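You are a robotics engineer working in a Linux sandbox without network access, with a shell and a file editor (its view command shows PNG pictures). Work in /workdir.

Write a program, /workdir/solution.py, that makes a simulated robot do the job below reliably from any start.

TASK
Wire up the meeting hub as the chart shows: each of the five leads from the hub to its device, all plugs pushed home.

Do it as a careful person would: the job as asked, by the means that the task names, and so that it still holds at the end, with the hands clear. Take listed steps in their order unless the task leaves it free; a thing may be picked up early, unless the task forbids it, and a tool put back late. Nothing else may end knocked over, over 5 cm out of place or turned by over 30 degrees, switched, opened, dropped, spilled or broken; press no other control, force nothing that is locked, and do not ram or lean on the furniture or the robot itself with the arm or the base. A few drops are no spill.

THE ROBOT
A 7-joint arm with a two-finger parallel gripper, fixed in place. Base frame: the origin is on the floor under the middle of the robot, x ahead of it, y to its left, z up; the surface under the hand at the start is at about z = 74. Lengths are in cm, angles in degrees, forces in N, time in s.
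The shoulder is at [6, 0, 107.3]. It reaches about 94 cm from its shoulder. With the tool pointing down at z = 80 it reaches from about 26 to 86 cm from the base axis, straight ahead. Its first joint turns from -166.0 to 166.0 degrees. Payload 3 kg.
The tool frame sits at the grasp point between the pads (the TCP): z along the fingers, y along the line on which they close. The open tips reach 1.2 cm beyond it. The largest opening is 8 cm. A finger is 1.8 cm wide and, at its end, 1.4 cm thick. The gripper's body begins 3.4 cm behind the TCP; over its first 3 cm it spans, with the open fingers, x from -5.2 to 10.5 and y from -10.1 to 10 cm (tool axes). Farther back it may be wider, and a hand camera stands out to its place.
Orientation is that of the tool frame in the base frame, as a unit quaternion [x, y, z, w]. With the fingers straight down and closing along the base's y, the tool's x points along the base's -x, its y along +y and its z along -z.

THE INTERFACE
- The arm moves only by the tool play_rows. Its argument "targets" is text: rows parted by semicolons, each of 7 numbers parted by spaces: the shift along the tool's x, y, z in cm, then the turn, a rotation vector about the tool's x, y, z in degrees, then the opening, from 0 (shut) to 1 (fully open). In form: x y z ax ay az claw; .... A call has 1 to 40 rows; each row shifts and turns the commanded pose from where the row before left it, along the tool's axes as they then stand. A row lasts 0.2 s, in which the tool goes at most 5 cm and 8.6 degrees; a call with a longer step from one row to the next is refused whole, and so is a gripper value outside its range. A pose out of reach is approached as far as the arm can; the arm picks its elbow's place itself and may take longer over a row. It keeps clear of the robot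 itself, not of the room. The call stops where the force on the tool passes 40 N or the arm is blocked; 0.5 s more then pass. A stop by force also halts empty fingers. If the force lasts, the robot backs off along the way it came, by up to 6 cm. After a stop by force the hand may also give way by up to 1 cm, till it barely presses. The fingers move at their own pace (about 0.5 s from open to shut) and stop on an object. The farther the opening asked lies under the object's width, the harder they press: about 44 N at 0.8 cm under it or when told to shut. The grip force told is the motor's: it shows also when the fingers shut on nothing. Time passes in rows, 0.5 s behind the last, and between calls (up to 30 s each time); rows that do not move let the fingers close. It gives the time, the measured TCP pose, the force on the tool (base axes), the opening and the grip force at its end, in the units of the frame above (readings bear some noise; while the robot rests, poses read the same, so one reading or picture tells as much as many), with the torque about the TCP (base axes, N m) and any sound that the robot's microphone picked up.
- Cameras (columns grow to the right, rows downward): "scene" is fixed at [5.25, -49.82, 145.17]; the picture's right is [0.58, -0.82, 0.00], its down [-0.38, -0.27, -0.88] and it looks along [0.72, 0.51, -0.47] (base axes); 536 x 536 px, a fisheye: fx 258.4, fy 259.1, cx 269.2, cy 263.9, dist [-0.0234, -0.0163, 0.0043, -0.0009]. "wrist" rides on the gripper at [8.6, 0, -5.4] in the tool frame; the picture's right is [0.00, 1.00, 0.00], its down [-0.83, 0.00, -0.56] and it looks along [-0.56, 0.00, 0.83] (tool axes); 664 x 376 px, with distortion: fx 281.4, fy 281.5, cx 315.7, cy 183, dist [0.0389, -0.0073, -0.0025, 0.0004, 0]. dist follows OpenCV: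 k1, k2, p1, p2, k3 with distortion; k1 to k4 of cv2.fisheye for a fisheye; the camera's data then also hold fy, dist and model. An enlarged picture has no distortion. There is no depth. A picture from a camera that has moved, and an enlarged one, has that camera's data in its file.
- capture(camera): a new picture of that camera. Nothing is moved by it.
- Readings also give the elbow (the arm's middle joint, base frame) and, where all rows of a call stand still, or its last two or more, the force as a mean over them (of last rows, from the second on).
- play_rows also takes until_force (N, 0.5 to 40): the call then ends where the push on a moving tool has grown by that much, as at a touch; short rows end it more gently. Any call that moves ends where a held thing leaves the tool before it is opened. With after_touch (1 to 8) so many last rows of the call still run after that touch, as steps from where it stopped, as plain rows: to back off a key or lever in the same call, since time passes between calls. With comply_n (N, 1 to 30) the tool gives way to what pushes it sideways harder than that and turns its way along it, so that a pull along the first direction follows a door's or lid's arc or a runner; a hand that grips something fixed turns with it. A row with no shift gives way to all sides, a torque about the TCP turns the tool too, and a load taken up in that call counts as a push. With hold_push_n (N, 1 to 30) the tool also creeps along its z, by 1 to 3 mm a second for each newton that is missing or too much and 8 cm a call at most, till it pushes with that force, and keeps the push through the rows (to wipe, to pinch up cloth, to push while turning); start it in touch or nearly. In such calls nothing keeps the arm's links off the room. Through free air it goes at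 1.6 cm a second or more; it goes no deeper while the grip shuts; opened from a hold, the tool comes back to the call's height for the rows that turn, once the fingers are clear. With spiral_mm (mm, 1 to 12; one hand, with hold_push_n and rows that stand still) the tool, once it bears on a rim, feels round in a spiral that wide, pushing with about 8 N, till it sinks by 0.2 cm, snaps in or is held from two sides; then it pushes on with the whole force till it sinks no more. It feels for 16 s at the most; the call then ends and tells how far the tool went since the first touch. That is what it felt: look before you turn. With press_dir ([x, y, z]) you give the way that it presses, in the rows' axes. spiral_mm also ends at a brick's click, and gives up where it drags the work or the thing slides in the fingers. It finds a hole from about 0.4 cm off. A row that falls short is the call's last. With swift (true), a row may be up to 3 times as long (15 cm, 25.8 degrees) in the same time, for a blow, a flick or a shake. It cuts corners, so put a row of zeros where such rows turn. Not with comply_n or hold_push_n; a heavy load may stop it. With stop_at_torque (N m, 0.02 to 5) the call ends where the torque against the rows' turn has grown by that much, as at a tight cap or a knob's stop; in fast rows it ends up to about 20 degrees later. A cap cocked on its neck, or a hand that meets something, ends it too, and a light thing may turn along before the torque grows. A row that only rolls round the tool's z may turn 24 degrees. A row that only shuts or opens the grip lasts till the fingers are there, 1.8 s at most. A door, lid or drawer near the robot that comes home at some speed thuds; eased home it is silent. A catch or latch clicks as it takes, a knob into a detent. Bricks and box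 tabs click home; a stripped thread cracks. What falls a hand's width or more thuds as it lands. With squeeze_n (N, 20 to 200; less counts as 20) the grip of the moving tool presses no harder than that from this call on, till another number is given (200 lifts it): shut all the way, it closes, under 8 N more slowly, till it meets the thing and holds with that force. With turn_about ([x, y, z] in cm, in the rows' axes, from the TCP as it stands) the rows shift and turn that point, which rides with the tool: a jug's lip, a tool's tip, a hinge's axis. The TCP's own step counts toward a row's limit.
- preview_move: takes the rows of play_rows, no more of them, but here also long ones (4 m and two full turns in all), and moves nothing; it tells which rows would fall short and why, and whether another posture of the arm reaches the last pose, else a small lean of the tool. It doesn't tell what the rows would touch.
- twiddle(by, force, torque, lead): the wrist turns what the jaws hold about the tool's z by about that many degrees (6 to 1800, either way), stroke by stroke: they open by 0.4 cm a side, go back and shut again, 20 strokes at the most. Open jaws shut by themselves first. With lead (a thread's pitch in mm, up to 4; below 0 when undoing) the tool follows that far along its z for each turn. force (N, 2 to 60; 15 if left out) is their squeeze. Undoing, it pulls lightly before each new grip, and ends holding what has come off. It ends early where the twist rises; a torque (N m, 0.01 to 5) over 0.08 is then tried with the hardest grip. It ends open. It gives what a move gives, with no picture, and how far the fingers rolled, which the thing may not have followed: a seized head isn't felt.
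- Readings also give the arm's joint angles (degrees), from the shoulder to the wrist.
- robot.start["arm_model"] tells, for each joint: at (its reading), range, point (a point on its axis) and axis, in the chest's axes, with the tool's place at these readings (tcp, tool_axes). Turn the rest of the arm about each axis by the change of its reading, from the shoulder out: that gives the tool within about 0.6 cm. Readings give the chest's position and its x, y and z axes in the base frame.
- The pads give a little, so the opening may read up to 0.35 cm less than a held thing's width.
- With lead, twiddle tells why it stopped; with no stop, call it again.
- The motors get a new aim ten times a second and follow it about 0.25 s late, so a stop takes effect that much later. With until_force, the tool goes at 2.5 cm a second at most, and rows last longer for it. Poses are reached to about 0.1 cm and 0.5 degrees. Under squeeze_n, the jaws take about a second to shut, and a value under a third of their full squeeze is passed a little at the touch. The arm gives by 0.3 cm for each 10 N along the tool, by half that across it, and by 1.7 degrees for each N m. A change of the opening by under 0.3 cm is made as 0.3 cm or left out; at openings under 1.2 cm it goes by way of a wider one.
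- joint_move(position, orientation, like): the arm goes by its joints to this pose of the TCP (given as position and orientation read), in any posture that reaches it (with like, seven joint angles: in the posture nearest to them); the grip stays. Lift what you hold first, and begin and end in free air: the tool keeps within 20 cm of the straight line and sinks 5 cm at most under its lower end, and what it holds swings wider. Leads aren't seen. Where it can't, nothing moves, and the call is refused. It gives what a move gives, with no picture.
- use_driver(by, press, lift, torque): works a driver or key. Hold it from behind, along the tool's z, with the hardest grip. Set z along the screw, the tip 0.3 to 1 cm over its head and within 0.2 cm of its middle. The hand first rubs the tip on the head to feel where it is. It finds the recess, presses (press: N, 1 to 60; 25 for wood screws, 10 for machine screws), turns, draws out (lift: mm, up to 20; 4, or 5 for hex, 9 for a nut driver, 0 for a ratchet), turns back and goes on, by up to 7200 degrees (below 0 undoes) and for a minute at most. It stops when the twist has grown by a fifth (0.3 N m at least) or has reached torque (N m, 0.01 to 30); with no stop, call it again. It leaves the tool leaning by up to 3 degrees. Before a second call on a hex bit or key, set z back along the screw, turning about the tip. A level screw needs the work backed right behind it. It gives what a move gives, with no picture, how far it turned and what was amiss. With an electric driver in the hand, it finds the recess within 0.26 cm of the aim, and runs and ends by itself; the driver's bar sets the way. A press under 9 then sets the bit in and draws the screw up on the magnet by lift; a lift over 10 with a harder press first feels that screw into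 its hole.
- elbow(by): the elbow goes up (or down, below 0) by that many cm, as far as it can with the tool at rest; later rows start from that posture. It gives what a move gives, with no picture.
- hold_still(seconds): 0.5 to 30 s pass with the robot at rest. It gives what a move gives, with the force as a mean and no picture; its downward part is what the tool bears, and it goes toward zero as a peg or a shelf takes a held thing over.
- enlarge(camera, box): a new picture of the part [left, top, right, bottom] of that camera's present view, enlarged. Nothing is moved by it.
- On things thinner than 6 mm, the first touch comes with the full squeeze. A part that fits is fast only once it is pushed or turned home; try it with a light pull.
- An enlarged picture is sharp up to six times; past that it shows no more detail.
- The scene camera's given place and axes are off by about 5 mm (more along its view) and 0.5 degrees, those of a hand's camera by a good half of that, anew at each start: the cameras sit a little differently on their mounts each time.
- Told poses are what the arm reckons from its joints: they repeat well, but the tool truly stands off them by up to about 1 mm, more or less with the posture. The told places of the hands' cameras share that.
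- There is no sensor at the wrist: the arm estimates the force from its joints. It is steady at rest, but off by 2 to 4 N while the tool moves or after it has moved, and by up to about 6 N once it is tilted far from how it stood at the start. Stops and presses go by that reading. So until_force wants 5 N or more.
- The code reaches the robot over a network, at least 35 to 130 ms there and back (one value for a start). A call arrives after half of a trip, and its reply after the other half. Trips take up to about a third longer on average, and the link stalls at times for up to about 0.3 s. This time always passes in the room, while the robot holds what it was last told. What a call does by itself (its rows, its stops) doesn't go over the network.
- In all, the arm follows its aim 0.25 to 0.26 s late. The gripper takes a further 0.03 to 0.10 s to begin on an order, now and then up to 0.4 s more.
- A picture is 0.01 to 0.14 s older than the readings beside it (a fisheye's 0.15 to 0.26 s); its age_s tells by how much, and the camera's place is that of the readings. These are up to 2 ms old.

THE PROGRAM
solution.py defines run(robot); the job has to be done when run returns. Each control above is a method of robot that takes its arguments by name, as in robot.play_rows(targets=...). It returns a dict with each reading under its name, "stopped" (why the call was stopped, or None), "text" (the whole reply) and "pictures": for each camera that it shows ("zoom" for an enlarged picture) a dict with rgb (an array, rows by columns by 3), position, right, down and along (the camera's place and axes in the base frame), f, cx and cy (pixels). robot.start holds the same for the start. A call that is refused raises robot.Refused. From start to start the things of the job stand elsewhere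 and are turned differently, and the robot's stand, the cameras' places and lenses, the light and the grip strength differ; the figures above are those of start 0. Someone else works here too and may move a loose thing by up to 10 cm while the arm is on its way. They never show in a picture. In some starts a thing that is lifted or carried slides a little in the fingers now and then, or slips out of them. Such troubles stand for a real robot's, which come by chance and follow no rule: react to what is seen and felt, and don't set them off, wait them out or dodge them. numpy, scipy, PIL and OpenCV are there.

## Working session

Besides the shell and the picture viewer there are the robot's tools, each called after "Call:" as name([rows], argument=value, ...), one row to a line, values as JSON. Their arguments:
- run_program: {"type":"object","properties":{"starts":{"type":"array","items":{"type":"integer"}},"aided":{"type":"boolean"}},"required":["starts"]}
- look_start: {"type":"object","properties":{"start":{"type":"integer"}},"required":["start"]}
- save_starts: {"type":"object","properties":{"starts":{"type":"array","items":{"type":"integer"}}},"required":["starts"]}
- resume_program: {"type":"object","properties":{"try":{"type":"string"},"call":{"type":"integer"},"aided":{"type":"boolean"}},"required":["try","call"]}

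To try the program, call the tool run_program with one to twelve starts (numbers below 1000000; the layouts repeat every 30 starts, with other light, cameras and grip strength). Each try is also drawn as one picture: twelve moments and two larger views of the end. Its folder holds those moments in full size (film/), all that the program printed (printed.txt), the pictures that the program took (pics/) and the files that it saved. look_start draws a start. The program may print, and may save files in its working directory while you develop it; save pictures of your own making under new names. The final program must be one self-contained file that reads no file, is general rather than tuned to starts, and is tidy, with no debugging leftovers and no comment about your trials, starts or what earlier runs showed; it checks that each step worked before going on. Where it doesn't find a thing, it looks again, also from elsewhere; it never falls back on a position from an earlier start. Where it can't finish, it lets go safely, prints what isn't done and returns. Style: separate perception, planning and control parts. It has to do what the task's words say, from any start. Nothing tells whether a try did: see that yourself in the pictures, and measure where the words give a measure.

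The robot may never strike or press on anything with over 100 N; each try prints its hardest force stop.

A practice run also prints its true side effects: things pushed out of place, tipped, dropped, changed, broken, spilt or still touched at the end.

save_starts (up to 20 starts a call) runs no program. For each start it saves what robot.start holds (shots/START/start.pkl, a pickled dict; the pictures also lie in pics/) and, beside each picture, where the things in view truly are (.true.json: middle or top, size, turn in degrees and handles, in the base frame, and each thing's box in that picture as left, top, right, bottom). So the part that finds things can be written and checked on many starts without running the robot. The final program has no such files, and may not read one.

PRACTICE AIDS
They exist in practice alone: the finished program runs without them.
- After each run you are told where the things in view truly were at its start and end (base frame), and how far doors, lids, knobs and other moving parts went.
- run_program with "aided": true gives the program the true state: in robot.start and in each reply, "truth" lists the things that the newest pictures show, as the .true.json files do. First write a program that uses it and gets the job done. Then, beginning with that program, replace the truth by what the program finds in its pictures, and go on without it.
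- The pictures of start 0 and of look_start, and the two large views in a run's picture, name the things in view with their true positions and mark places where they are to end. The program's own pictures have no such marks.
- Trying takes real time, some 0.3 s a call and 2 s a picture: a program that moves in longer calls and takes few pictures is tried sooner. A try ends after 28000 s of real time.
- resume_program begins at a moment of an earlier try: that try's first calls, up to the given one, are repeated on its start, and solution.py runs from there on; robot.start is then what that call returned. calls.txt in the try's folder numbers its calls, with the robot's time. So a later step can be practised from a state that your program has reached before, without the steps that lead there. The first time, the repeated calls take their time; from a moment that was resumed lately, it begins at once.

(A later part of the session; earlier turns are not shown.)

View /workdir/tmp/m.png

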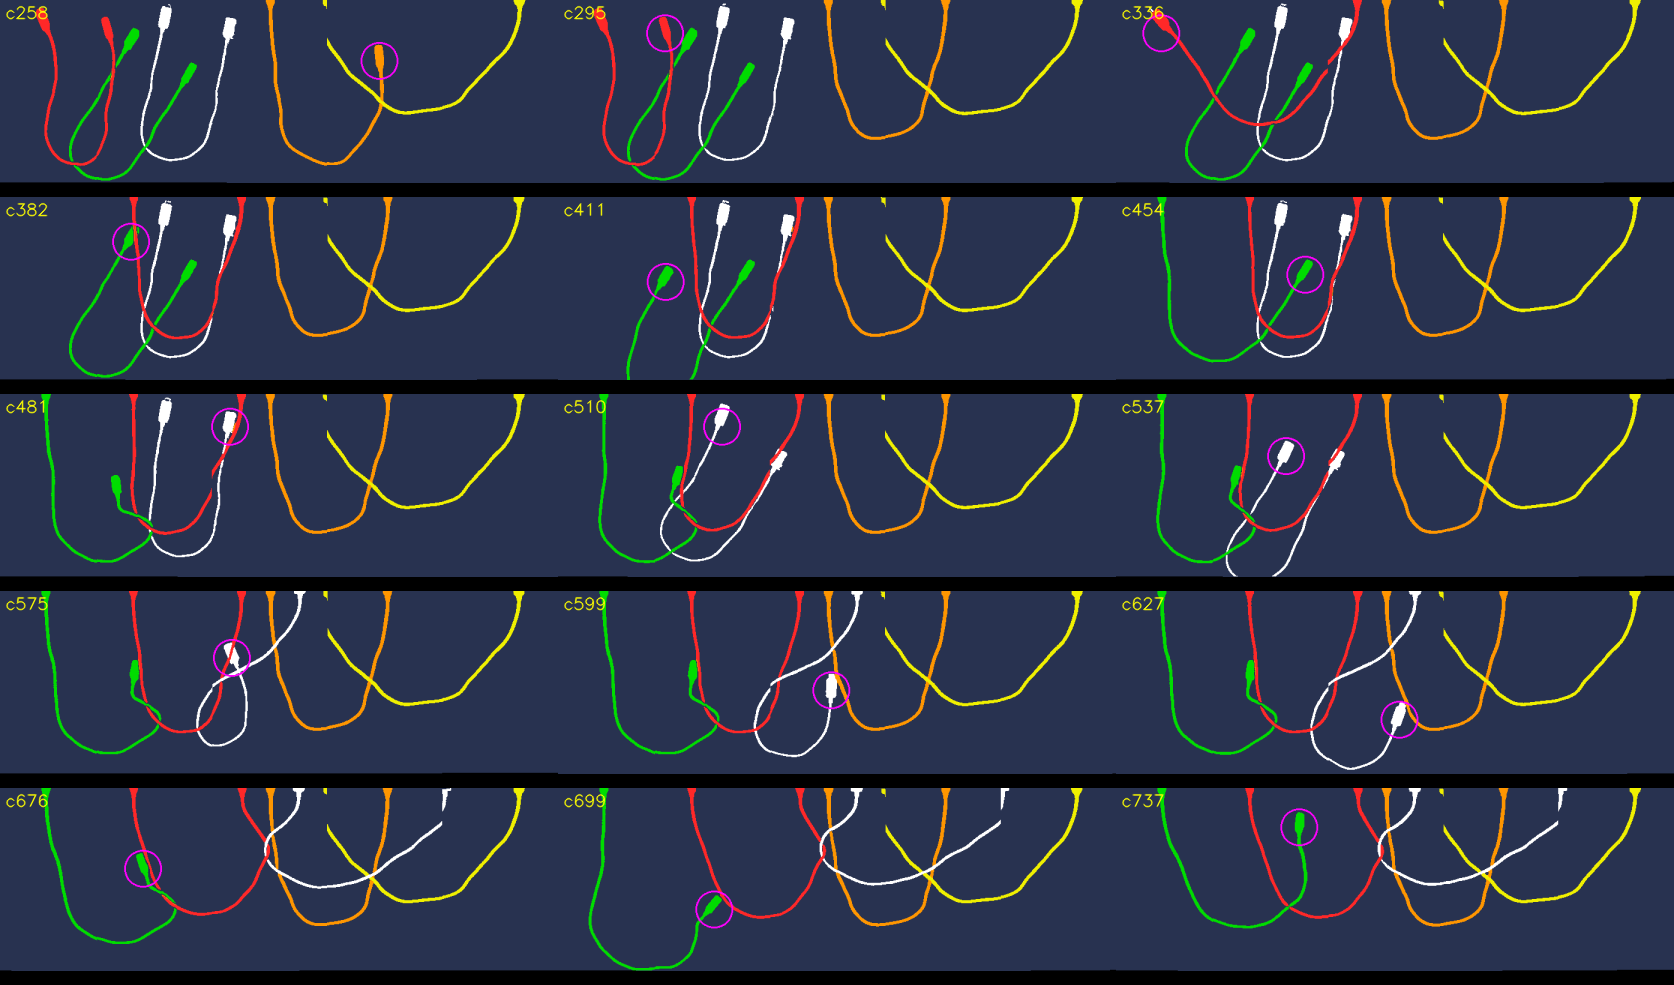

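```bash
cd /workdir; ls; ls src dev tmp | head -120; wc -l solution.py src/*.py; cmp solution.py tmp/final_v21.py && echo same
```

```text
build.sh
dev
pics
runs
shots
solution.py
src
start0
tmp
dev:
ba0.py
base.py
c1.py
c2.py
cache.py
d1.py
d2.py
e1.py
e2.py
e3.py
e4.py
e5.py
ed.py
edit1.py
edit2.py
edit3.py
edit4.py
edit5.py
edit6.py
ends.py
final.py
first.py
geo.py
held.py
k1.py
k2.py
k3.py
k4.py
k5.py
k6.py
k7.py
last.py
lib.py
m1.py
m2.py
mont.py
pics.py
pm.py
rep.py
show.py
summ.py
t1.py
t10.py
t11.py
t12.py
t13.py
t2.py
t20.py
t21.py
t3.py
t4.py
t5.py
t6.py
t7.py
t8.py
t9.py
tail.py
v1.py
v2.py
x_roll.py
z1.py
z2.py

src:
a_head.py
b_sockets.py
c_chart.py
d_leads.py
e_plan.py
f_control.py
g_job.py

tmp:
cal0.pkl
final_v20.py
final_v21.py
m.png
m0.png
m1.png
m2.png
src_v14
src_v17
src_v18
src_v19
src_v20
src_v21
tab_017_start181_103.pkl
tab_017_start181_143.pkl
tab_017_start181_181.pkl
tab_017_start181_196.pkl
tab_017_start181_235.pkl
tab_017_start181_276.pkl
tab_017_start181_317.pkl
tab_017_start181_342.pkl
tab_017_start181_366.pkl
tab_017_start181_405.pkl
tab_017_start181_429.pkl
tab_017_start181_466.pkl
tab_017_start181_491.pkl
tab_017_start181_529.pkl
tab_017_start181_555.pkl
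tab_017_start181_62.pkl
tab_017_start194_140.pkl
tab_017_start194_182.pkl
tab_017_start194_218.pkl
tab_017_start194_261.pkl
tab_017_start194_304.pkl
tab_017_start194_341.pkl
tab_017_start194_384.pkl
tab_017_start194_416.pkl
tab_017_start194_443.pkl
tab_017_start194_483.pkl
tab_017_start194_507.pkl
tab_017_start194_58.pkl
tab_017_start194_97.pkl
tab_017_start199_104.pkl
tab_017_start199_142.pkl
tab_017_start199_171.pkl
tab_017_start199_208.pkl
  2058 solution.py
   192 src/a_head.py
   186 src/b_sockets.py
    82 src/c_chart.py
   305 src/d_leads.py
   628 src/e_plan.py
   158 src/f_control.py
   527 src/g_job.py
  4136 total
same
```

```bash
cd /workdir; cat src/e_plan.py
```

```text
# ======================================================================================
# Planning
# ======================================================================================

ROW_HEIGHT = 23.0       # no device is taller
CARRY_HEIGHT = 7.0      # of the TCP; clears plugs that lie about or sit in their sockets
FINGER_REACH = 1.2      # beyond the TCP
PAD_HALF_WIDTH = 0.9
FINGER_THICKNESS = 1.4
FINGER_ROOT = 2.6       # a finger's thickness at the sockets' height when it touches the table
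LEAST_REACH = 33.0      # from the robot's axis, with the hand upright
LEAD_LENGTH = 53.0
UNCROSSING_COST = 7.0   # of lifting a plug over another lead, as planned ahead
HAND_OUTLINE = mirrored(np.array([          # in the tool frame
    [-0.9, 3.0, 1.2], [0.9, 3.0, 1.2], [-2.2, 10.1, -3.4], [2.2, 10.1, -3.4], [-3, 10.1, -10],
    [3, 10.1, -10], [-5.2, 1.7, -4.6], [-5.2, 1.7, -8.3], [9.5, 2.5, -5.0], [11, 2.5, -9],
    [-4.5, 4.5, -12], [4.5, 4.5, -12], [-4.5, 4.5, -20], [4.5, 4.5, -20]]))


@dataclass(frozen=True)
class Hold:
    """A way to have a plug in the fingers."""
    lean: float             # of the hand, with the plug level
    setback: float          # of the TCP behind the front of the plug's body
    cost: float = 0.0

    def plug_in_tool(self, kind):
        tool = Pose(finger_height(self.lean) * Z, hand_axes(0, self.lean))
        return tool.inverse() @ Pose(np.array([self.setback - BODY_LENGTH / 2, 0, kind.height / 2]))


# The hand may stand over the low hub, but has to keep before a device.
HUB_HOLDS = (Hold(15, 2.1), Hold(15, 2.4, 0.3), Hold(15, 1.7, 0.4), Hold(28, 2.85, 0.8),
             Hold(28, 2.2, 0.8))
DEVICE_HOLDS = (Hold(28, 2.85), Hold(28, 3.05, 0.3))
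MOVING_HOLDS = (Hold(0, 1.5), Hold(0, 0.6, 0.3), Hold(0, 2.4, 0.3), Hold(20, 1.2, 0.6))


@dataclass(eq=False)
class Socket:
    plate: Pose
    kind: PlugKind
    label: np.ndarray
    on_hub: bool
    colour: str = ""        # of the lead that the chart gives it
    filled: bool = False

    @property
    def holds(self):
        return HUB_HOLDS if self.on_hub else DEVICE_HOLDS

    @property
    def seat(self):
        """The pose of a plug that is home."""
        return self.plate.shifted(self.plate.axes @ [-BODY_LENGTH / 2, 0, 0])

    def __str__(self):
        return f"the {self.colour} lead at {'the hub' if self.on_hub else 'its device'}"


@dataclass
class LooseEnd:
    socket: Socket          # where it belongs
    place: np.ndarray
    plug: Pose = None       # None where the plug is hidden
    detour: np.ndarray = None   # where it is to be laid first, to come off another lead

    @property
    def journey(self):
        return abs(self.place[1] - self.socket.plate.at[1])


@dataclass
class Grasp:
    pose: Pose
    opening: float
    cost: float = 0.0
    gap: float = 0.0            # between the fingers and the table; 0 is a light touch
    slide_back: float = 0.0     # how far to draw a plug back before it is lifted
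    hold: Hold = None           # of a plug
    goal: Pose = None           # where a cord is to be drawn

    @property
    def onward(self):
        """The way that the hand is to go with what it has taken."""
        return [self.goal] if self.goal else way_out(self.pose, self.slide_back)


def hub_among(plates):
    """The numbers of the plates that stand closest together, one for each lead."""
    count = len(LEADS)
    first = min(range(len(plates) - count + 1),
                key=lambda i: np.linalg.norm(plates[i].at - plates[i + count - 1].at))
    return range(first, first + count)


def match_labels(words, sockets):
    """The lead for each socket, or None if the words seen for the leads leave a doubt."""
    scores = np.full((len(COLOURS), len(sockets)), -9.0)
    for i, colour in enumerate(COLOURS):
        fitting = [j for j, socket in enumerate(sockets) if socket.kind == LEADS[colour]]
        if len(fitting) == 1:
            scores[i, fitting] = 1.0
        elif fitting and words[colour]:
            likeness = np.array(words[colour]) @ np.array([sockets[j].label for j in fitting]).T
            scores[i, fitting] = likeness[np.argmax(likeness.max(axis=1))]
    leads, places = linear_sum_assignment(-scores)
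    chosen, next_best = scores[leads, places], np.sort(scores, axis=1)[:, -2]
    if np.all((chosen > 0.8) & (chosen > next_best + 0.03)):
        return [COLOURS[i] for i in np.argsort(places)]
    return None


def viewpoint(camera_on_tool, target, distance, lean, heading=0.0, roll=0.0):
    """A tool pose from which the camera sees `target`, rolled about the line of sight."""
    axes = hand_axes(heading, lean)
    sight = axes @ camera_on_tool.axes @ turn(X, -6) @ Z
    axes = turn(sight, roll) @ axes
    return Pose(target - distance * sight - axes @ camera_on_tool.at, axes)


def lookouts(camera_on_tool, target, distance, lean):
    """Tool poses that see `target` from above, the steepest first; the later ones need less
    reach."""
    return [viewpoint(camera_on_tool, target, distance, lean + more, heading)
            for more, heading in ((0, 0), (8, 0), (16, 10), (24, 20), (32, 25))]


def intrusion(pose):
    """How far the hand reaches past the sockets' faces, at heights where devices may stand."""
    points = pose.place(HAND_OUTLINE)
    return points[points[:, 2] < ROW_HEIGHT, 0].max(initial=-np.inf)


def room_round(pose):
    """How far the hand is from the devices, and from the leads on the table."""
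    points = pose.place(HAND_OUTLINE)
    return min(np.maximum(-points[:, 0], points[:, 2] - ROW_HEIGHT).min(),
               points[:, 2].min() - SOCKET_HEIGHT - 1)


def way_past_row(start, goal):
    """Waypoints to `goal` that keep the hand off the devices."""
    worst = max(intrusion(start.toward(goal, share)) for share in np.linspace(0.05, 0.95, 19))
    if worst < max(-1.5, min(max(intrusion(start), intrusion(goal)), -0.3)):
        return [goal]
    back = -(worst + 2.0) * X
    return [start.shifted(back), goal.shifted(back), goal]


class Linkage:
    """The arm's joints. Left to itself on straight moves, the arm winds its wrist up against
    the stops, so postures are chosen here."""

    SWING = 115.0       # of the first joint; beyond it the elbow comes near the robot's body

    def __init__(self, start):
        model = start["arm_model"]
        self.chest = Pose(np.array(start["chest position"], float), squared(start["chest axes"]))
        self.tool = Pose(np.array(model["tcp"], float), squared(model["tool_axes"]))
        self.angles, self.points = np.array(model["at"]), np.array(model["point"])
        self.axes = model["axis"] / np.linalg.norm(model["axis"], axis=1, keepdims=True)
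        self.limits = np.transpose(model["range"]) + [[2.0], [-2.0]]
        self.limits[:, 0] = -self.SWING, self.SWING

    def pose(self, joints):
        pose = self.chest
        spins = Rotation.from_rotvec(self.axes * (joints - self.angles)[:, None], degrees=True)
        for spin, point in zip(spins.as_matrix(), self.points):
            pose = pose @ Pose(point - spin @ point, spin)
        return pose @ self.tool

    def nearest(self, goal, joints, weights=1.0):
        """The posture nearest to `joints` that reaches a pose; None if there is none nearby."""
        def misses(trial):
            off = goal.inverse() @ self.pose(trial)
            return np.r_[off.at, Rotation.from_matrix(off.axes).as_rotvec(degrees=True) / 2,
                         (trial - joints) * weights / 200]

        fit = least_squares(misses, np.clip(joints, *self.limits), bounds=self.limits, x_scale=30,
                            max_nfev=60)
        return fit.x if np.linalg.norm(fit.fun[:6]) < 0.1 else None

    def can_follow(self, joints, way):
        """Whether straight moves through some poses can be made from a posture."""
        for goal in way:
            start = self.pose(joints)
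            for share in (1 / 3, 2 / 3, 1):
                before, joints = joints, self.nearest(start.toward(goal, share), joints)
                if joints is None or np.abs(joints - before).max() > 50:
                    return False
        return True

    def posture(self, goal, onward=()):
        """A posture for a pose from which the way `onward` is open: with upper arm and forearm
        untwisted if it can be, else with the wrist turned over. None if there is none."""
        side = heading_of(self.chest.local(goal.at) - self.points[0])
        roll = wrapped(side - (self.chest.inverse() @ goal).heading + 180)
        for twist in (0, 60, -60, 130, -130):
            joints = self.nearest(goal, np.array([side, 20, 0, 120, twist, 30, roll - twist]),
                                  np.array([0, 0, 1, 0, 1, 0, 0]))
            if joints is not None and abs(joints[2]) < 65 and self.can_follow(joints, onward):
                return joints
        return None

    def hops(self, start, goal, splits=4):
        """Postures that lead from one posture to another, so close together that the hand keeps
        near the straight line. None if it would come too near to something."""
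        shares = np.linspace(0, 1, 13)
        curve = [self.pose(start + share * (goal - start)) for share in shares]
        line = [curve[0].toward(curve[-1], share) for share in shares]
        clear = min(map(room_round, curve)) > min(min(map(room_round, line)) - 0.25, 1.5)
        straight = all(np.linalg.norm(a.at - b.at) < 3 for a, b in zip(curve, line))
        if splits and not (clear and straight):
            middle = self.nearest(line[6], (start + goal) / 2)
            if middle is not None:
                halves = self.hops(start, middle, splits - 1), self.hops(middle, goal, splits - 1)
                if all(halves):
                    return halves[0] + halves[1]
        return [goal] if clear else None

    def route(self, joints, goal, onward=()):
        """Postures that lead round the devices to a pose; None if there is no way."""
        route = [joints]
        for pose in way_past_row(self.pose(joints), goal):
            posture = self.posture(pose, onward if pose is goal else ())
            hops = None if posture is None else self.hops(route[-1], posture)
            if hops is None:
                return None
            route += hops
        return route[1:]


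def loose_ends(table, sockets):
    """The ends of the leads that still lie on the table; of two, the left gets the left socket."""
    ends = []
    for colour in COLOURS:
        own = [s for s in sockets if s.colour == colour]
        empty, seats = [s for s in own if not s.filled], [s.seat.at for s in own if s.filled]
        if not empty:
            continue
        plugs = [p for p in find_plugs(table, colour, slack=0.7)
                 if not any(p.at[0] > -4 and abs(p.at[1] - seat[1]) < 2 for seat in seats)]
        found = [(p.at, p) for p in plugs[:len(empty)]]
        if len(found) < len(empty):
            tips = [tip for tip in Cord(table, colour).tips()
                    if tip[0] > -3 or table.read(table.table, [tip - 2 * X, tip + 2 * X]).all()]
            for place in seats + [place for place, _ in found]:
                tips = sorted(tips, key=lambda tip: np.linalg.norm(tip[:2] - place[:2]))[1:]
            while len(found) + len(tips) >= len(empty) + 2:
                gap = min(combinations(tips, 2), key=lambda two: np.linalg.norm(two[0] - two[1]))
                tips = [tip for tip in tips if tip is not gap[0] and tip is not gap[1]]
            found += [(tip, None) for tip in sorted(tips, key=lambda tip: -tip[0])]
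        found = sorted(found[:len(empty)], key=lambda end: -end[0][1])
        if len(found) == 1:
            empty.sort(key=lambda s: abs(s.plate.at[1] - found[0][0][1]))
        ends += [LooseEnd(socket, *end) for socket, end in zip(empty, found)]
    return ends


def finger_height(lean):
    """The TCP's height at which the fingers touch the table."""
    lean = np.radians(lean)
    return FINGER_REACH * np.cos(lean) + PAD_HALF_WIDTH * abs(np.sin(lean))


def finger_span(lean, height):
    """From where to where, ahead of the TCP, fingers that touch the table are under a height."""
    sin, cos = np.sin(np.radians(lean)), np.cos(np.radians(lean))
    return (FINGER_REACH * sin - PAD_HALF_WIDTH * cos - height * sin / cos,
            FINGER_REACH * sin + PAD_HALF_WIDTH * cos)


def cords_across(table, plug, colour):
    """Places along a plug, from the middle of its body, where cords lie over it."""
    along, across = np.moveaxis(plug.local(table.points)[..., :2], -1, 0)
    side, near = LEADS[colour].width / 2, np.abs(along - 0.7) < 2.3
    others = np.any([without_specks(table.leads[c], 150) for c in COLOURS if c != colour], axis=0)
    places = along[others & near & (np.abs(across) < side)]
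    own = [along[table.leads[colour] & near & (np.abs(sign * across - side - 0.55) < 0.2)]
           for sign in (1, -1)]
    if min(map(len, own)) > 5:
        middle, slant = np.mean([own[0].mean(), own[1].mean()]), abs(own[0].mean() - own[1].mean())
        places = np.r_[places, middle + (slant / 4 + CORD_WIDTH / 2) * np.linspace(-1, 1, 40)]
    return places


def meets_seated_lead(table, hanging, foot, lean, half):
    """Whether fingers, open by `half` to each side, would come down on a seated plug, or astride
    a cord that hangs from one."""
    rear, front = finger_span(lean, SOCKET_HEIGHT)
    jaws = foot.place(mirrored(area((rear - 0.2, front + 0.2), (0, half + 0.5))))
    plugs = [seat + area((-3.2, 1.5), (-0.7, 0.7), 0.5) for _, seat in table.seats]
    along, across, _ = foot.local(np.reshape(plugs, (-1, 3))).T
    return table.read(hanging, jaws).sum() > 2 or np.any(
        (along > rear - 0.2) & (along < front + 0.2) & (np.abs(across) < half + FINGER_ROOT))


def plug_grasps(table, end, holds):
    """Ways to take an end's plug by one of some holds, the best first."""
    if end.plug is None:
        return []
    plug, colour, width = end.plug, end.socket.colour, end.socket.kind.width
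    own, others = table.leads[colour], table.others(colour)
    in_line = np.abs(plug.local(table.points)[..., 1]) < width / 2 + 0.3
    cords = np.float32(others | (own & ~in_line))
    hanging = cords * table.hanging
    bodies = np.float32(morphed(own | others, cv2.MORPH_OPEN, 5) & ~in_line)
    lying_over = cords_across(table, plug, colour)
    covered, grasps = len(lying_over) > 8, []
    slide_back = 5.5 - lying_over.min() if covered else 1.0
    for hold, twist, (margin, tightness) in product(holds, (0, -8, 8, -16, 16, -24, 24),
                                                    ((0.8, 0.0), (0.55, 0.1), (0.35, 0.5))):
        rear, front = finger_span(hold.lean, 1.1)
        along, heading = BODY_LENGTH / 2 - hold.setback, wrapped(plug.heading + twist)
        if np.sum((lying_over > along + rear - 0.1) & (lying_over < along + front + 0.1)) > 4:
            continue
        foot = Pose(plug.place([along, 0, 0]) * [1, 1, 0], turn(Z, heading))
        half = (width / 2 + margin) / np.cos(np.radians(twist)) + abs(twist) / 45
< truncated lines 322-351 >
...here the hand carries a plug from or to a pose: upright, which leaves the wrist most
    room, and well before the row."""
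    return clear_of_row(Pose(np.array([max(pose.at[0], -15), pose.at[1], CARRY_HEIGHT + 0.8]),
                             hand_axes(0, 0)), 4.0)


def way_out(pose, slide_back):
    """Waypoints that draw a held plug out from whatever lies near its tip, and lift it."""
    raised = pose.shifted(0.7 * Z + 0.5 * direction(pose.heading))
    drawn = clear_of_row(raised.shifted(slide_back * direction(pose.heading)))
    return [raised, drawn, at_height(drawn, CARRY_HEIGHT)]


def shade(places, socket):
    """How far, from 0 to 1, plugs lying at `places` are hemmed in once a socket is filled."""
    ahead, aside = places[..., 0], np.abs(places[..., 1] - socket.plate.at[1])
    return np.clip((4.8 - aside) / 2, 0, 1) * np.clip((ahead + 18) / 8, 0, 1)


def burial(end, other):
    """How far, from 0 to 1, plugging one loose end in would lay its lead over another."""
    if other.socket is end.socket:
        return 0.0
    if other.socket.colour != end.socket.colour:
        return shade(other.place, end.socket)
    side = np.sign(end.place[1] - other.place[1])
    return np.clip((6 - side * (end.socket.plate.at[1] - other.place[1])) / 3, 0, 1)


def distance_map(table, mask):
    """For each cell, how far it is to a mask."""
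    return np.minimum(cv2.distanceTransform(np.uint8(~mask), cv2.DIST_L2, 3) * table.STEP, 99)


def landing_costs(table, sockets, socket, places, directions):
    """How hard a socket's plug would be to take from places where it points in `directions`."""
    clearance = distance_map(table, table.others(socket.colour) | table.hanging | ~table.table
                             | morphed(table.leads[socket.colour], cv2.MORPH_OPEN, 5))
    room = np.min([table.read(clearance, places + along * directions)
                   for along in (-1.5, 0, 1.5)], axis=0)
    shades = np.max([shade(places, s) for s in sockets if s is not socket], axis=0)
    return 2 * np.maximum(3 - room, 0) + 1.5 * shades + np.maximum(places[:, 0] + 7, 0)


def free_spots(table, sockets, socket, near):
    """Places round `near` to lay a socket's plug on, pointing at the row. Each comes with how
    hard it is to take again from there, the best first."""
    spots = area((-22, -7), (near[1] - 15, near[1] + 15), 1.5)
    costs = (landing_costs(table, sockets, socket, spots, X)
             + np.linalg.norm(spots[:, :2] - near[:2], axis=1) / 10
             + np.maximum(min(near[0], -5) - spots[:, 0] - 5, 0) / 4
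             + np.abs(spots[:, 1] - socket.plate.at[1]) / 15)
    return [(spots[i], costs[i]) for i in np.argsort(costs)]


def crossings(line, other):
    """The places where two lines of points cross, and from which side at each: 1 or -1."""
    def cross(a, b):
        return a[..., 0] * b[..., 1] - a[..., 1] * b[..., 0]

    steps, other_steps = np.diff(line, axis=0)[:, None], np.diff(other, axis=0)
    apart, side = other[:-1] - line[:-1, None], cross(steps, other_steps) + 1e-12
    shares = np.array([cross(apart, other_steps), cross(apart, steps)]) / side
    i, j = np.nonzero(np.all((shares >= 0) & (shares < 1), axis=0))
    return line[i] + shares[0, i, j, None] * steps[i, 0], np.sign(side[i, j])


@dataclass(frozen=True)
class Course:
    """Where a lead runs, from the end for its left socket to the end for its right one."""
    points: np.ndarray
    sockets: list
    empty: list

    @staticmethod
    def traced(table, sockets, ends):
        """A lead followed from both ends till the ways meet; None if an end is not in sight."""
        loose = {end.socket: (end.place, end.plug) for end in ends}
        if not all(s.filled or s in loose for s in sockets):
            return None
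        cord, count = Cord(table, sockets[0].colour), int(LEAD_LENGTH / (2 * Cord.STRIDE))
        left, right = (cord.way_from(*loose.get(s, (s.seat.at, s.seat))) for s in sockets)
        i, j = np.indices((len(left), len(right))).reshape(2, -1)
        join = np.argmin(np.linalg.norm(left[i] - right[j], axis=1) + np.abs(i + j - count) / 20
                         + np.abs(i - j) / 200)
        return Course(np.vstack([left[:i[join] + 1], right[j[join]::-1]]), sockets,
                      [s for s in sockets if not s.filled])

    @property
    def middle(self):
        return np.mean([socket.plate.at[1] for socket in self.sockets])

    def plugged(self, socket):
        """With one more end plugged in, a lead lies in half an ellipse between its ends."""
        first, last = (socket.seat.at if s is socket else place
                       for s, place in zip(self.sockets, self.points[[0, -1]]))
        half = (last - first) / 2
        depth = np.sqrt(max(2 * (LEAD_LENGTH / np.pi) ** 2 - half @ half, 60)) + 1
        angles = np.linspace(0, np.pi, 13)[:, None]
        return Course(first + half * (1 - np.cos(angles)) - depth * np.sin(angles) * X,
                      self.sockets, [s for s in self.empty if s is not socket])

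    def moved(self, socket, spot, lifted):
        """With a loose end laid on a spot, and `lifted` cm of the lead gone along."""
        order = 1 if socket is self.sockets[0] else -1
        rest = self.points[::order][min(int(lifted / (2 * Cord.STRIDE)), len(self.points) - 1):]
        return replace(self, points=np.vstack([spot + 2 * X, spot - 3 * X, rest])[::order])


def hook_cost(course, other, under):
    """What it costs, in the best order of plugging, that two leads may end hooked round each
    other; the farther apart they belong, the tauter that makes them.

    `under` counts the first one's passes under the other, those from one side against those from
    the other. They stay when it is moved, and all crossings that it makes then are on top.
    """
    over = crossings(course.points, other.points)[1].sum() - under
    moves = ([(course.plugged(s), other, under) for s in course.empty]
             + [(other.plugged(s), course, -over) for s in other.empty])
    if not moves:
        return max(-over * under, 0) * (1.5 + ((course.middle - other.middle) / 20) ** 4)
    cost = np.inf
    if (over or under) and all(any(s.on_hub for s in lead.empty)
                               for lead, on_top in ((course, over), (other, under)) if on_top):
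        cost = UNCROSSING_COST * (abs(over) + abs(under))
    for move in moves:
        cost = cost and min(cost, hook_cost(*move))
    return cost


class Tangle:
    """How the leads lie over one another."""

    def __init__(self, table, sockets, ends):
        courses = {colour: Course.traced(table, [s for s in sockets if s.colour == colour], ends)
                   for colour in COLOURS}
        self.courses = {colour: course for colour, course in courses.items() if course}
        self.passes = defaultdict(list)     # for two leads, the sides of the first's passes under
        for pair in combinations(self.courses, 2):
            for place, side in zip(*crossings(*(self.courses[c].points for c in pair))):
                order = 1 if table.uppermost(pair, place) == pair[1] else -1
                self.passes[pair[::order]].append(side * order)

    def outlook(self, colour, course):
        """The cost of the hooks to come, with each other lead, if one is moved to a course."""
        return np.array([hook_cost(course, other, sum(self.passes[colour, name]))
                         for name, other in self.courses.items() if name != colour])

    def meetings(self, colour, course):
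        """How often a lead on a course crosses each other lead."""
        return np.array([len(crossings(course.points, other.points)[1])
                         for name, other in self.courses.items() if name != colour])

    def plugging_cost(self, end):
        """How much worse the tangle gets if an end is plugged in now: by hooks, and by loose
        leads that lie on its own and are dragged along."""
        colour = end.socket.colour
        if colour not in self.courses:
            return 0.0
        course = self.courses[colour]
        hooks = self.outlook(colour, course.plugged(end.socket)) - self.outlook(colour, course)
        riders = sum(len(self.passes[colour, name])
                     for name, other in self.courses.items() if other.empty)
        return hooks.sum() + riders * min(end.journey / 10, 1.5)

    def uncrossing(self, end, spots):
        """Of some spots to lay an end on, the one that best takes its lead off another that it
        would end hooked round, and its cost less what it saves. None if there is none."""
        colour, choices = end.socket.colour, []
        if not any(sum(self.passes[name, colour]) for name in COLOURS):
            return None
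        course = self.courses[colour]
        hooks, meetings = self.outlook(colour, course), self.meetings(colour, course)
        for spot, cost in spots if hooks.max() >= UNCROSSING_COST else []:
            ways = [course.moved(end.socket, spot, lifted) for lifted in (24, 14)]
            if cost < UNCROSSING_COST + 3 and ways[0].points[0, 1] > ways[0].points[-1, 1] + 3:
                saving = min(np.minimum(hooks - self.outlook(colour, way),
                                        hooks * (self.meetings(colour, way) < meetings)).sum()
                             for way in ways)
                choices += [(spot, cost - saving)] if saving > UNCROSSING_COST / 2 else []
        return min(choices, key=lambda choice: choice[1], default=None)


def cord_pinches(table, colour, way):
    """The best way to pinch a cord at each place along `way`. Each comes with the length of lead
    before it and the heading in which that part leaves the fingers."""
    own, others = np.float32(table.leads[colour]), np.float32(table.others(colour) | table.hanging)
    run = np.r_[0, np.cumsum(np.linalg.norm(np.diff(way, axis=0), axis=1))]
    for length in np.arange(3.7, min(run[-1] - 1.5, 30), 0.5):
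        strand = np.column_stack([np.interp(length + np.linspace(-2, 2, 21), run, way[:, k])
                                  for k in (0, 1)] + [np.zeros(21)])
        toward_end = heading_of(strand[6] - strand[14])
        if table.read(own, strand[7:14]).mean() < 0.7:
            continue
        for twist in (0, -20, 20, -40, 40):
            heading, half = (toward_end + twist + 90) % 180 - 90, 0.75 + abs(twist) / 45
            foot = Pose(strand[10], turn(Z, heading))
            pose = Pose(foot.at + Z * finger_height(0), hand_axes(heading, 0))
            swept = foot.place(mirrored(area((-1.1, 1.1), (0, half + FINGER_THICKNESS + 0.15))))
            off_strand = np.linalg.norm(swept[:, None] - strand, axis=2).min(axis=1) > 0.5
            if (intrusion(pose) < -0.6 and table.read(others, swept).sum() < 2
                    and table.read(own, swept[off_strand]).sum() < 2
                    and not meets_seated_lead(table, others, foot, 0, half)):
                cost = length / 6 + abs(twist) / 20 + abs(heading) / 90
                yield Grasp(pose, 2 * half, cost), length, toward_end
                break


def snag_map(table, colour, way):
    """For each cell, the risk that fingers which draw a cord past it catch on another: highest
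    where that one hangs above the table or lies over the drawn one."""
    risks = [(table.hanging, 8.0)]
    for name, mask in table.leads.items():
        if name != colour:
            risks.append((mask, 5.0 if table.read(mask, way).max(initial=0) > 0.5 else 1.0))
    return np.max([risk * (distance_map(table, mask) < 1.8) for mask, risk in risks], axis=0)


def cord_drags(table, sockets, end, robot_place):
    """Ways to pinch an end's cord and draw it till the plug trails out onto free table."""
    colour, in_gap = end.socket.colour, end.place[0] > -2.5
    way = Cord(table, colour).way_from(end.place, end.plug)
    snags = np.float32(snag_map(table, colour, way))
    headings, travels = np.reshape(np.meshgrid(np.arange(-90, 91, 10), np.arange(4, 18)), (2, -1))
    trails = np.array([direction(heading) for heading in headings])
    plugs = end.place * [1, 1, 0] - travels[:, None] * trails
    landings = (landing_costs(table, sockets, end.socket, plugs, trails) / 2 + travels / 8
                + np.abs(headings) / 40 + np.abs(plugs[:, 1] - end.socket.plate.at[1]) / 30
                + in_gap * (np.maximum(11 - travels, 0) / 2 + (headings / 25) ** 2))
    drags = []
    for pinch, length, toward_end in cord_pinches(table, colour, way):
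        goals = plugs - length * trails + Z * pinch.pose.at[2]
        turns = np.clip(wrapped(headings - toward_end), -100, 100)
        paths = pinch.pose.at + np.linspace(0.15, 1, 18)[:, None, None] * (goals - pinch.pose.at)
        costs = pinch.cost + landings + table.read(snags, paths).max(axis=0) + np.abs(turns) / 60
        possible = ((table.read(table.table, goals) > 0.5)
                    & (np.linalg.norm(goals[:, :2] - robot_place[:2], axis=1) > LEAST_REACH))
        for anchor in (seat for name, seat in table.seats if name == colour):
            possible &= np.linalg.norm(goals - anchor, axis=1) < LEAD_LENGTH - length - 5
        for i in np.flatnonzero(possible)[np.argsort(costs[possible])]:
            heading = np.clip(wrapped(pinch.pose.heading + 180) + turns[i], -100, 100)
            goal = Pose(goals[i], hand_axes(heading, 0))
            if intrusion(goal) < -1.5:
                drags.append(replace(pinch, cost=costs[i], goal=goal))
                break
    return drags


def unplugging_cost(table, end, socket):
    """How unlikely it is that emptying a socket frees a loose end."""
    lead = table.leads[socket.colour] & (table.hanging | (socket.colour != end.socket.colour))
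    apart = np.linalg.norm(table.points[lead] - end.place, axis=1).min(initial=30)
    return apart + np.linalg.norm(socket.seat.at - end.place) / 4


def lean_for(held):
    """The hand's lean at which a plug is level; `held` is its pose in the tool frame."""
    return float(np.degrees(np.arctan2(held.axes[2, 0], -held.axes[0, 0])))


def tool_pose_to_seat(socket_seat, held, more_lean=0.0):
    """The tool pose that brings a plug to its seat. The pads keep it square, so only the lean
    is left to choose."""
    axes = socket_seat.axes @ hand_axes(0, lean_for(held) + more_lean)
    tip = np.array([BODY_LENGTH / 2, 0, 0])
    return Pose(socket_seat.place(tip) - axes @ held.place(tip), axes)


def home_pose(socket, held):
    """The tool pose that seats a plug and keeps the hand off the device; None if there is none."""
    poses = (tool_pose_to_seat(socket.seat, held, more_lean) for more_lean in range(4))
    return next((p for p in poses if socket.on_hub or intrusion(p) < socket.plate.at[0]), None)


def way_in(socket, home):
    """Waypoints that bring a plug down before its socket, up to the hole and home."""
    before = home.shifted(-(socket.kind.tip + 0.6) * X)
    return [before.shifted([-1, 0, 3]), before.shifted(-0.5 * X), before, home]
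```

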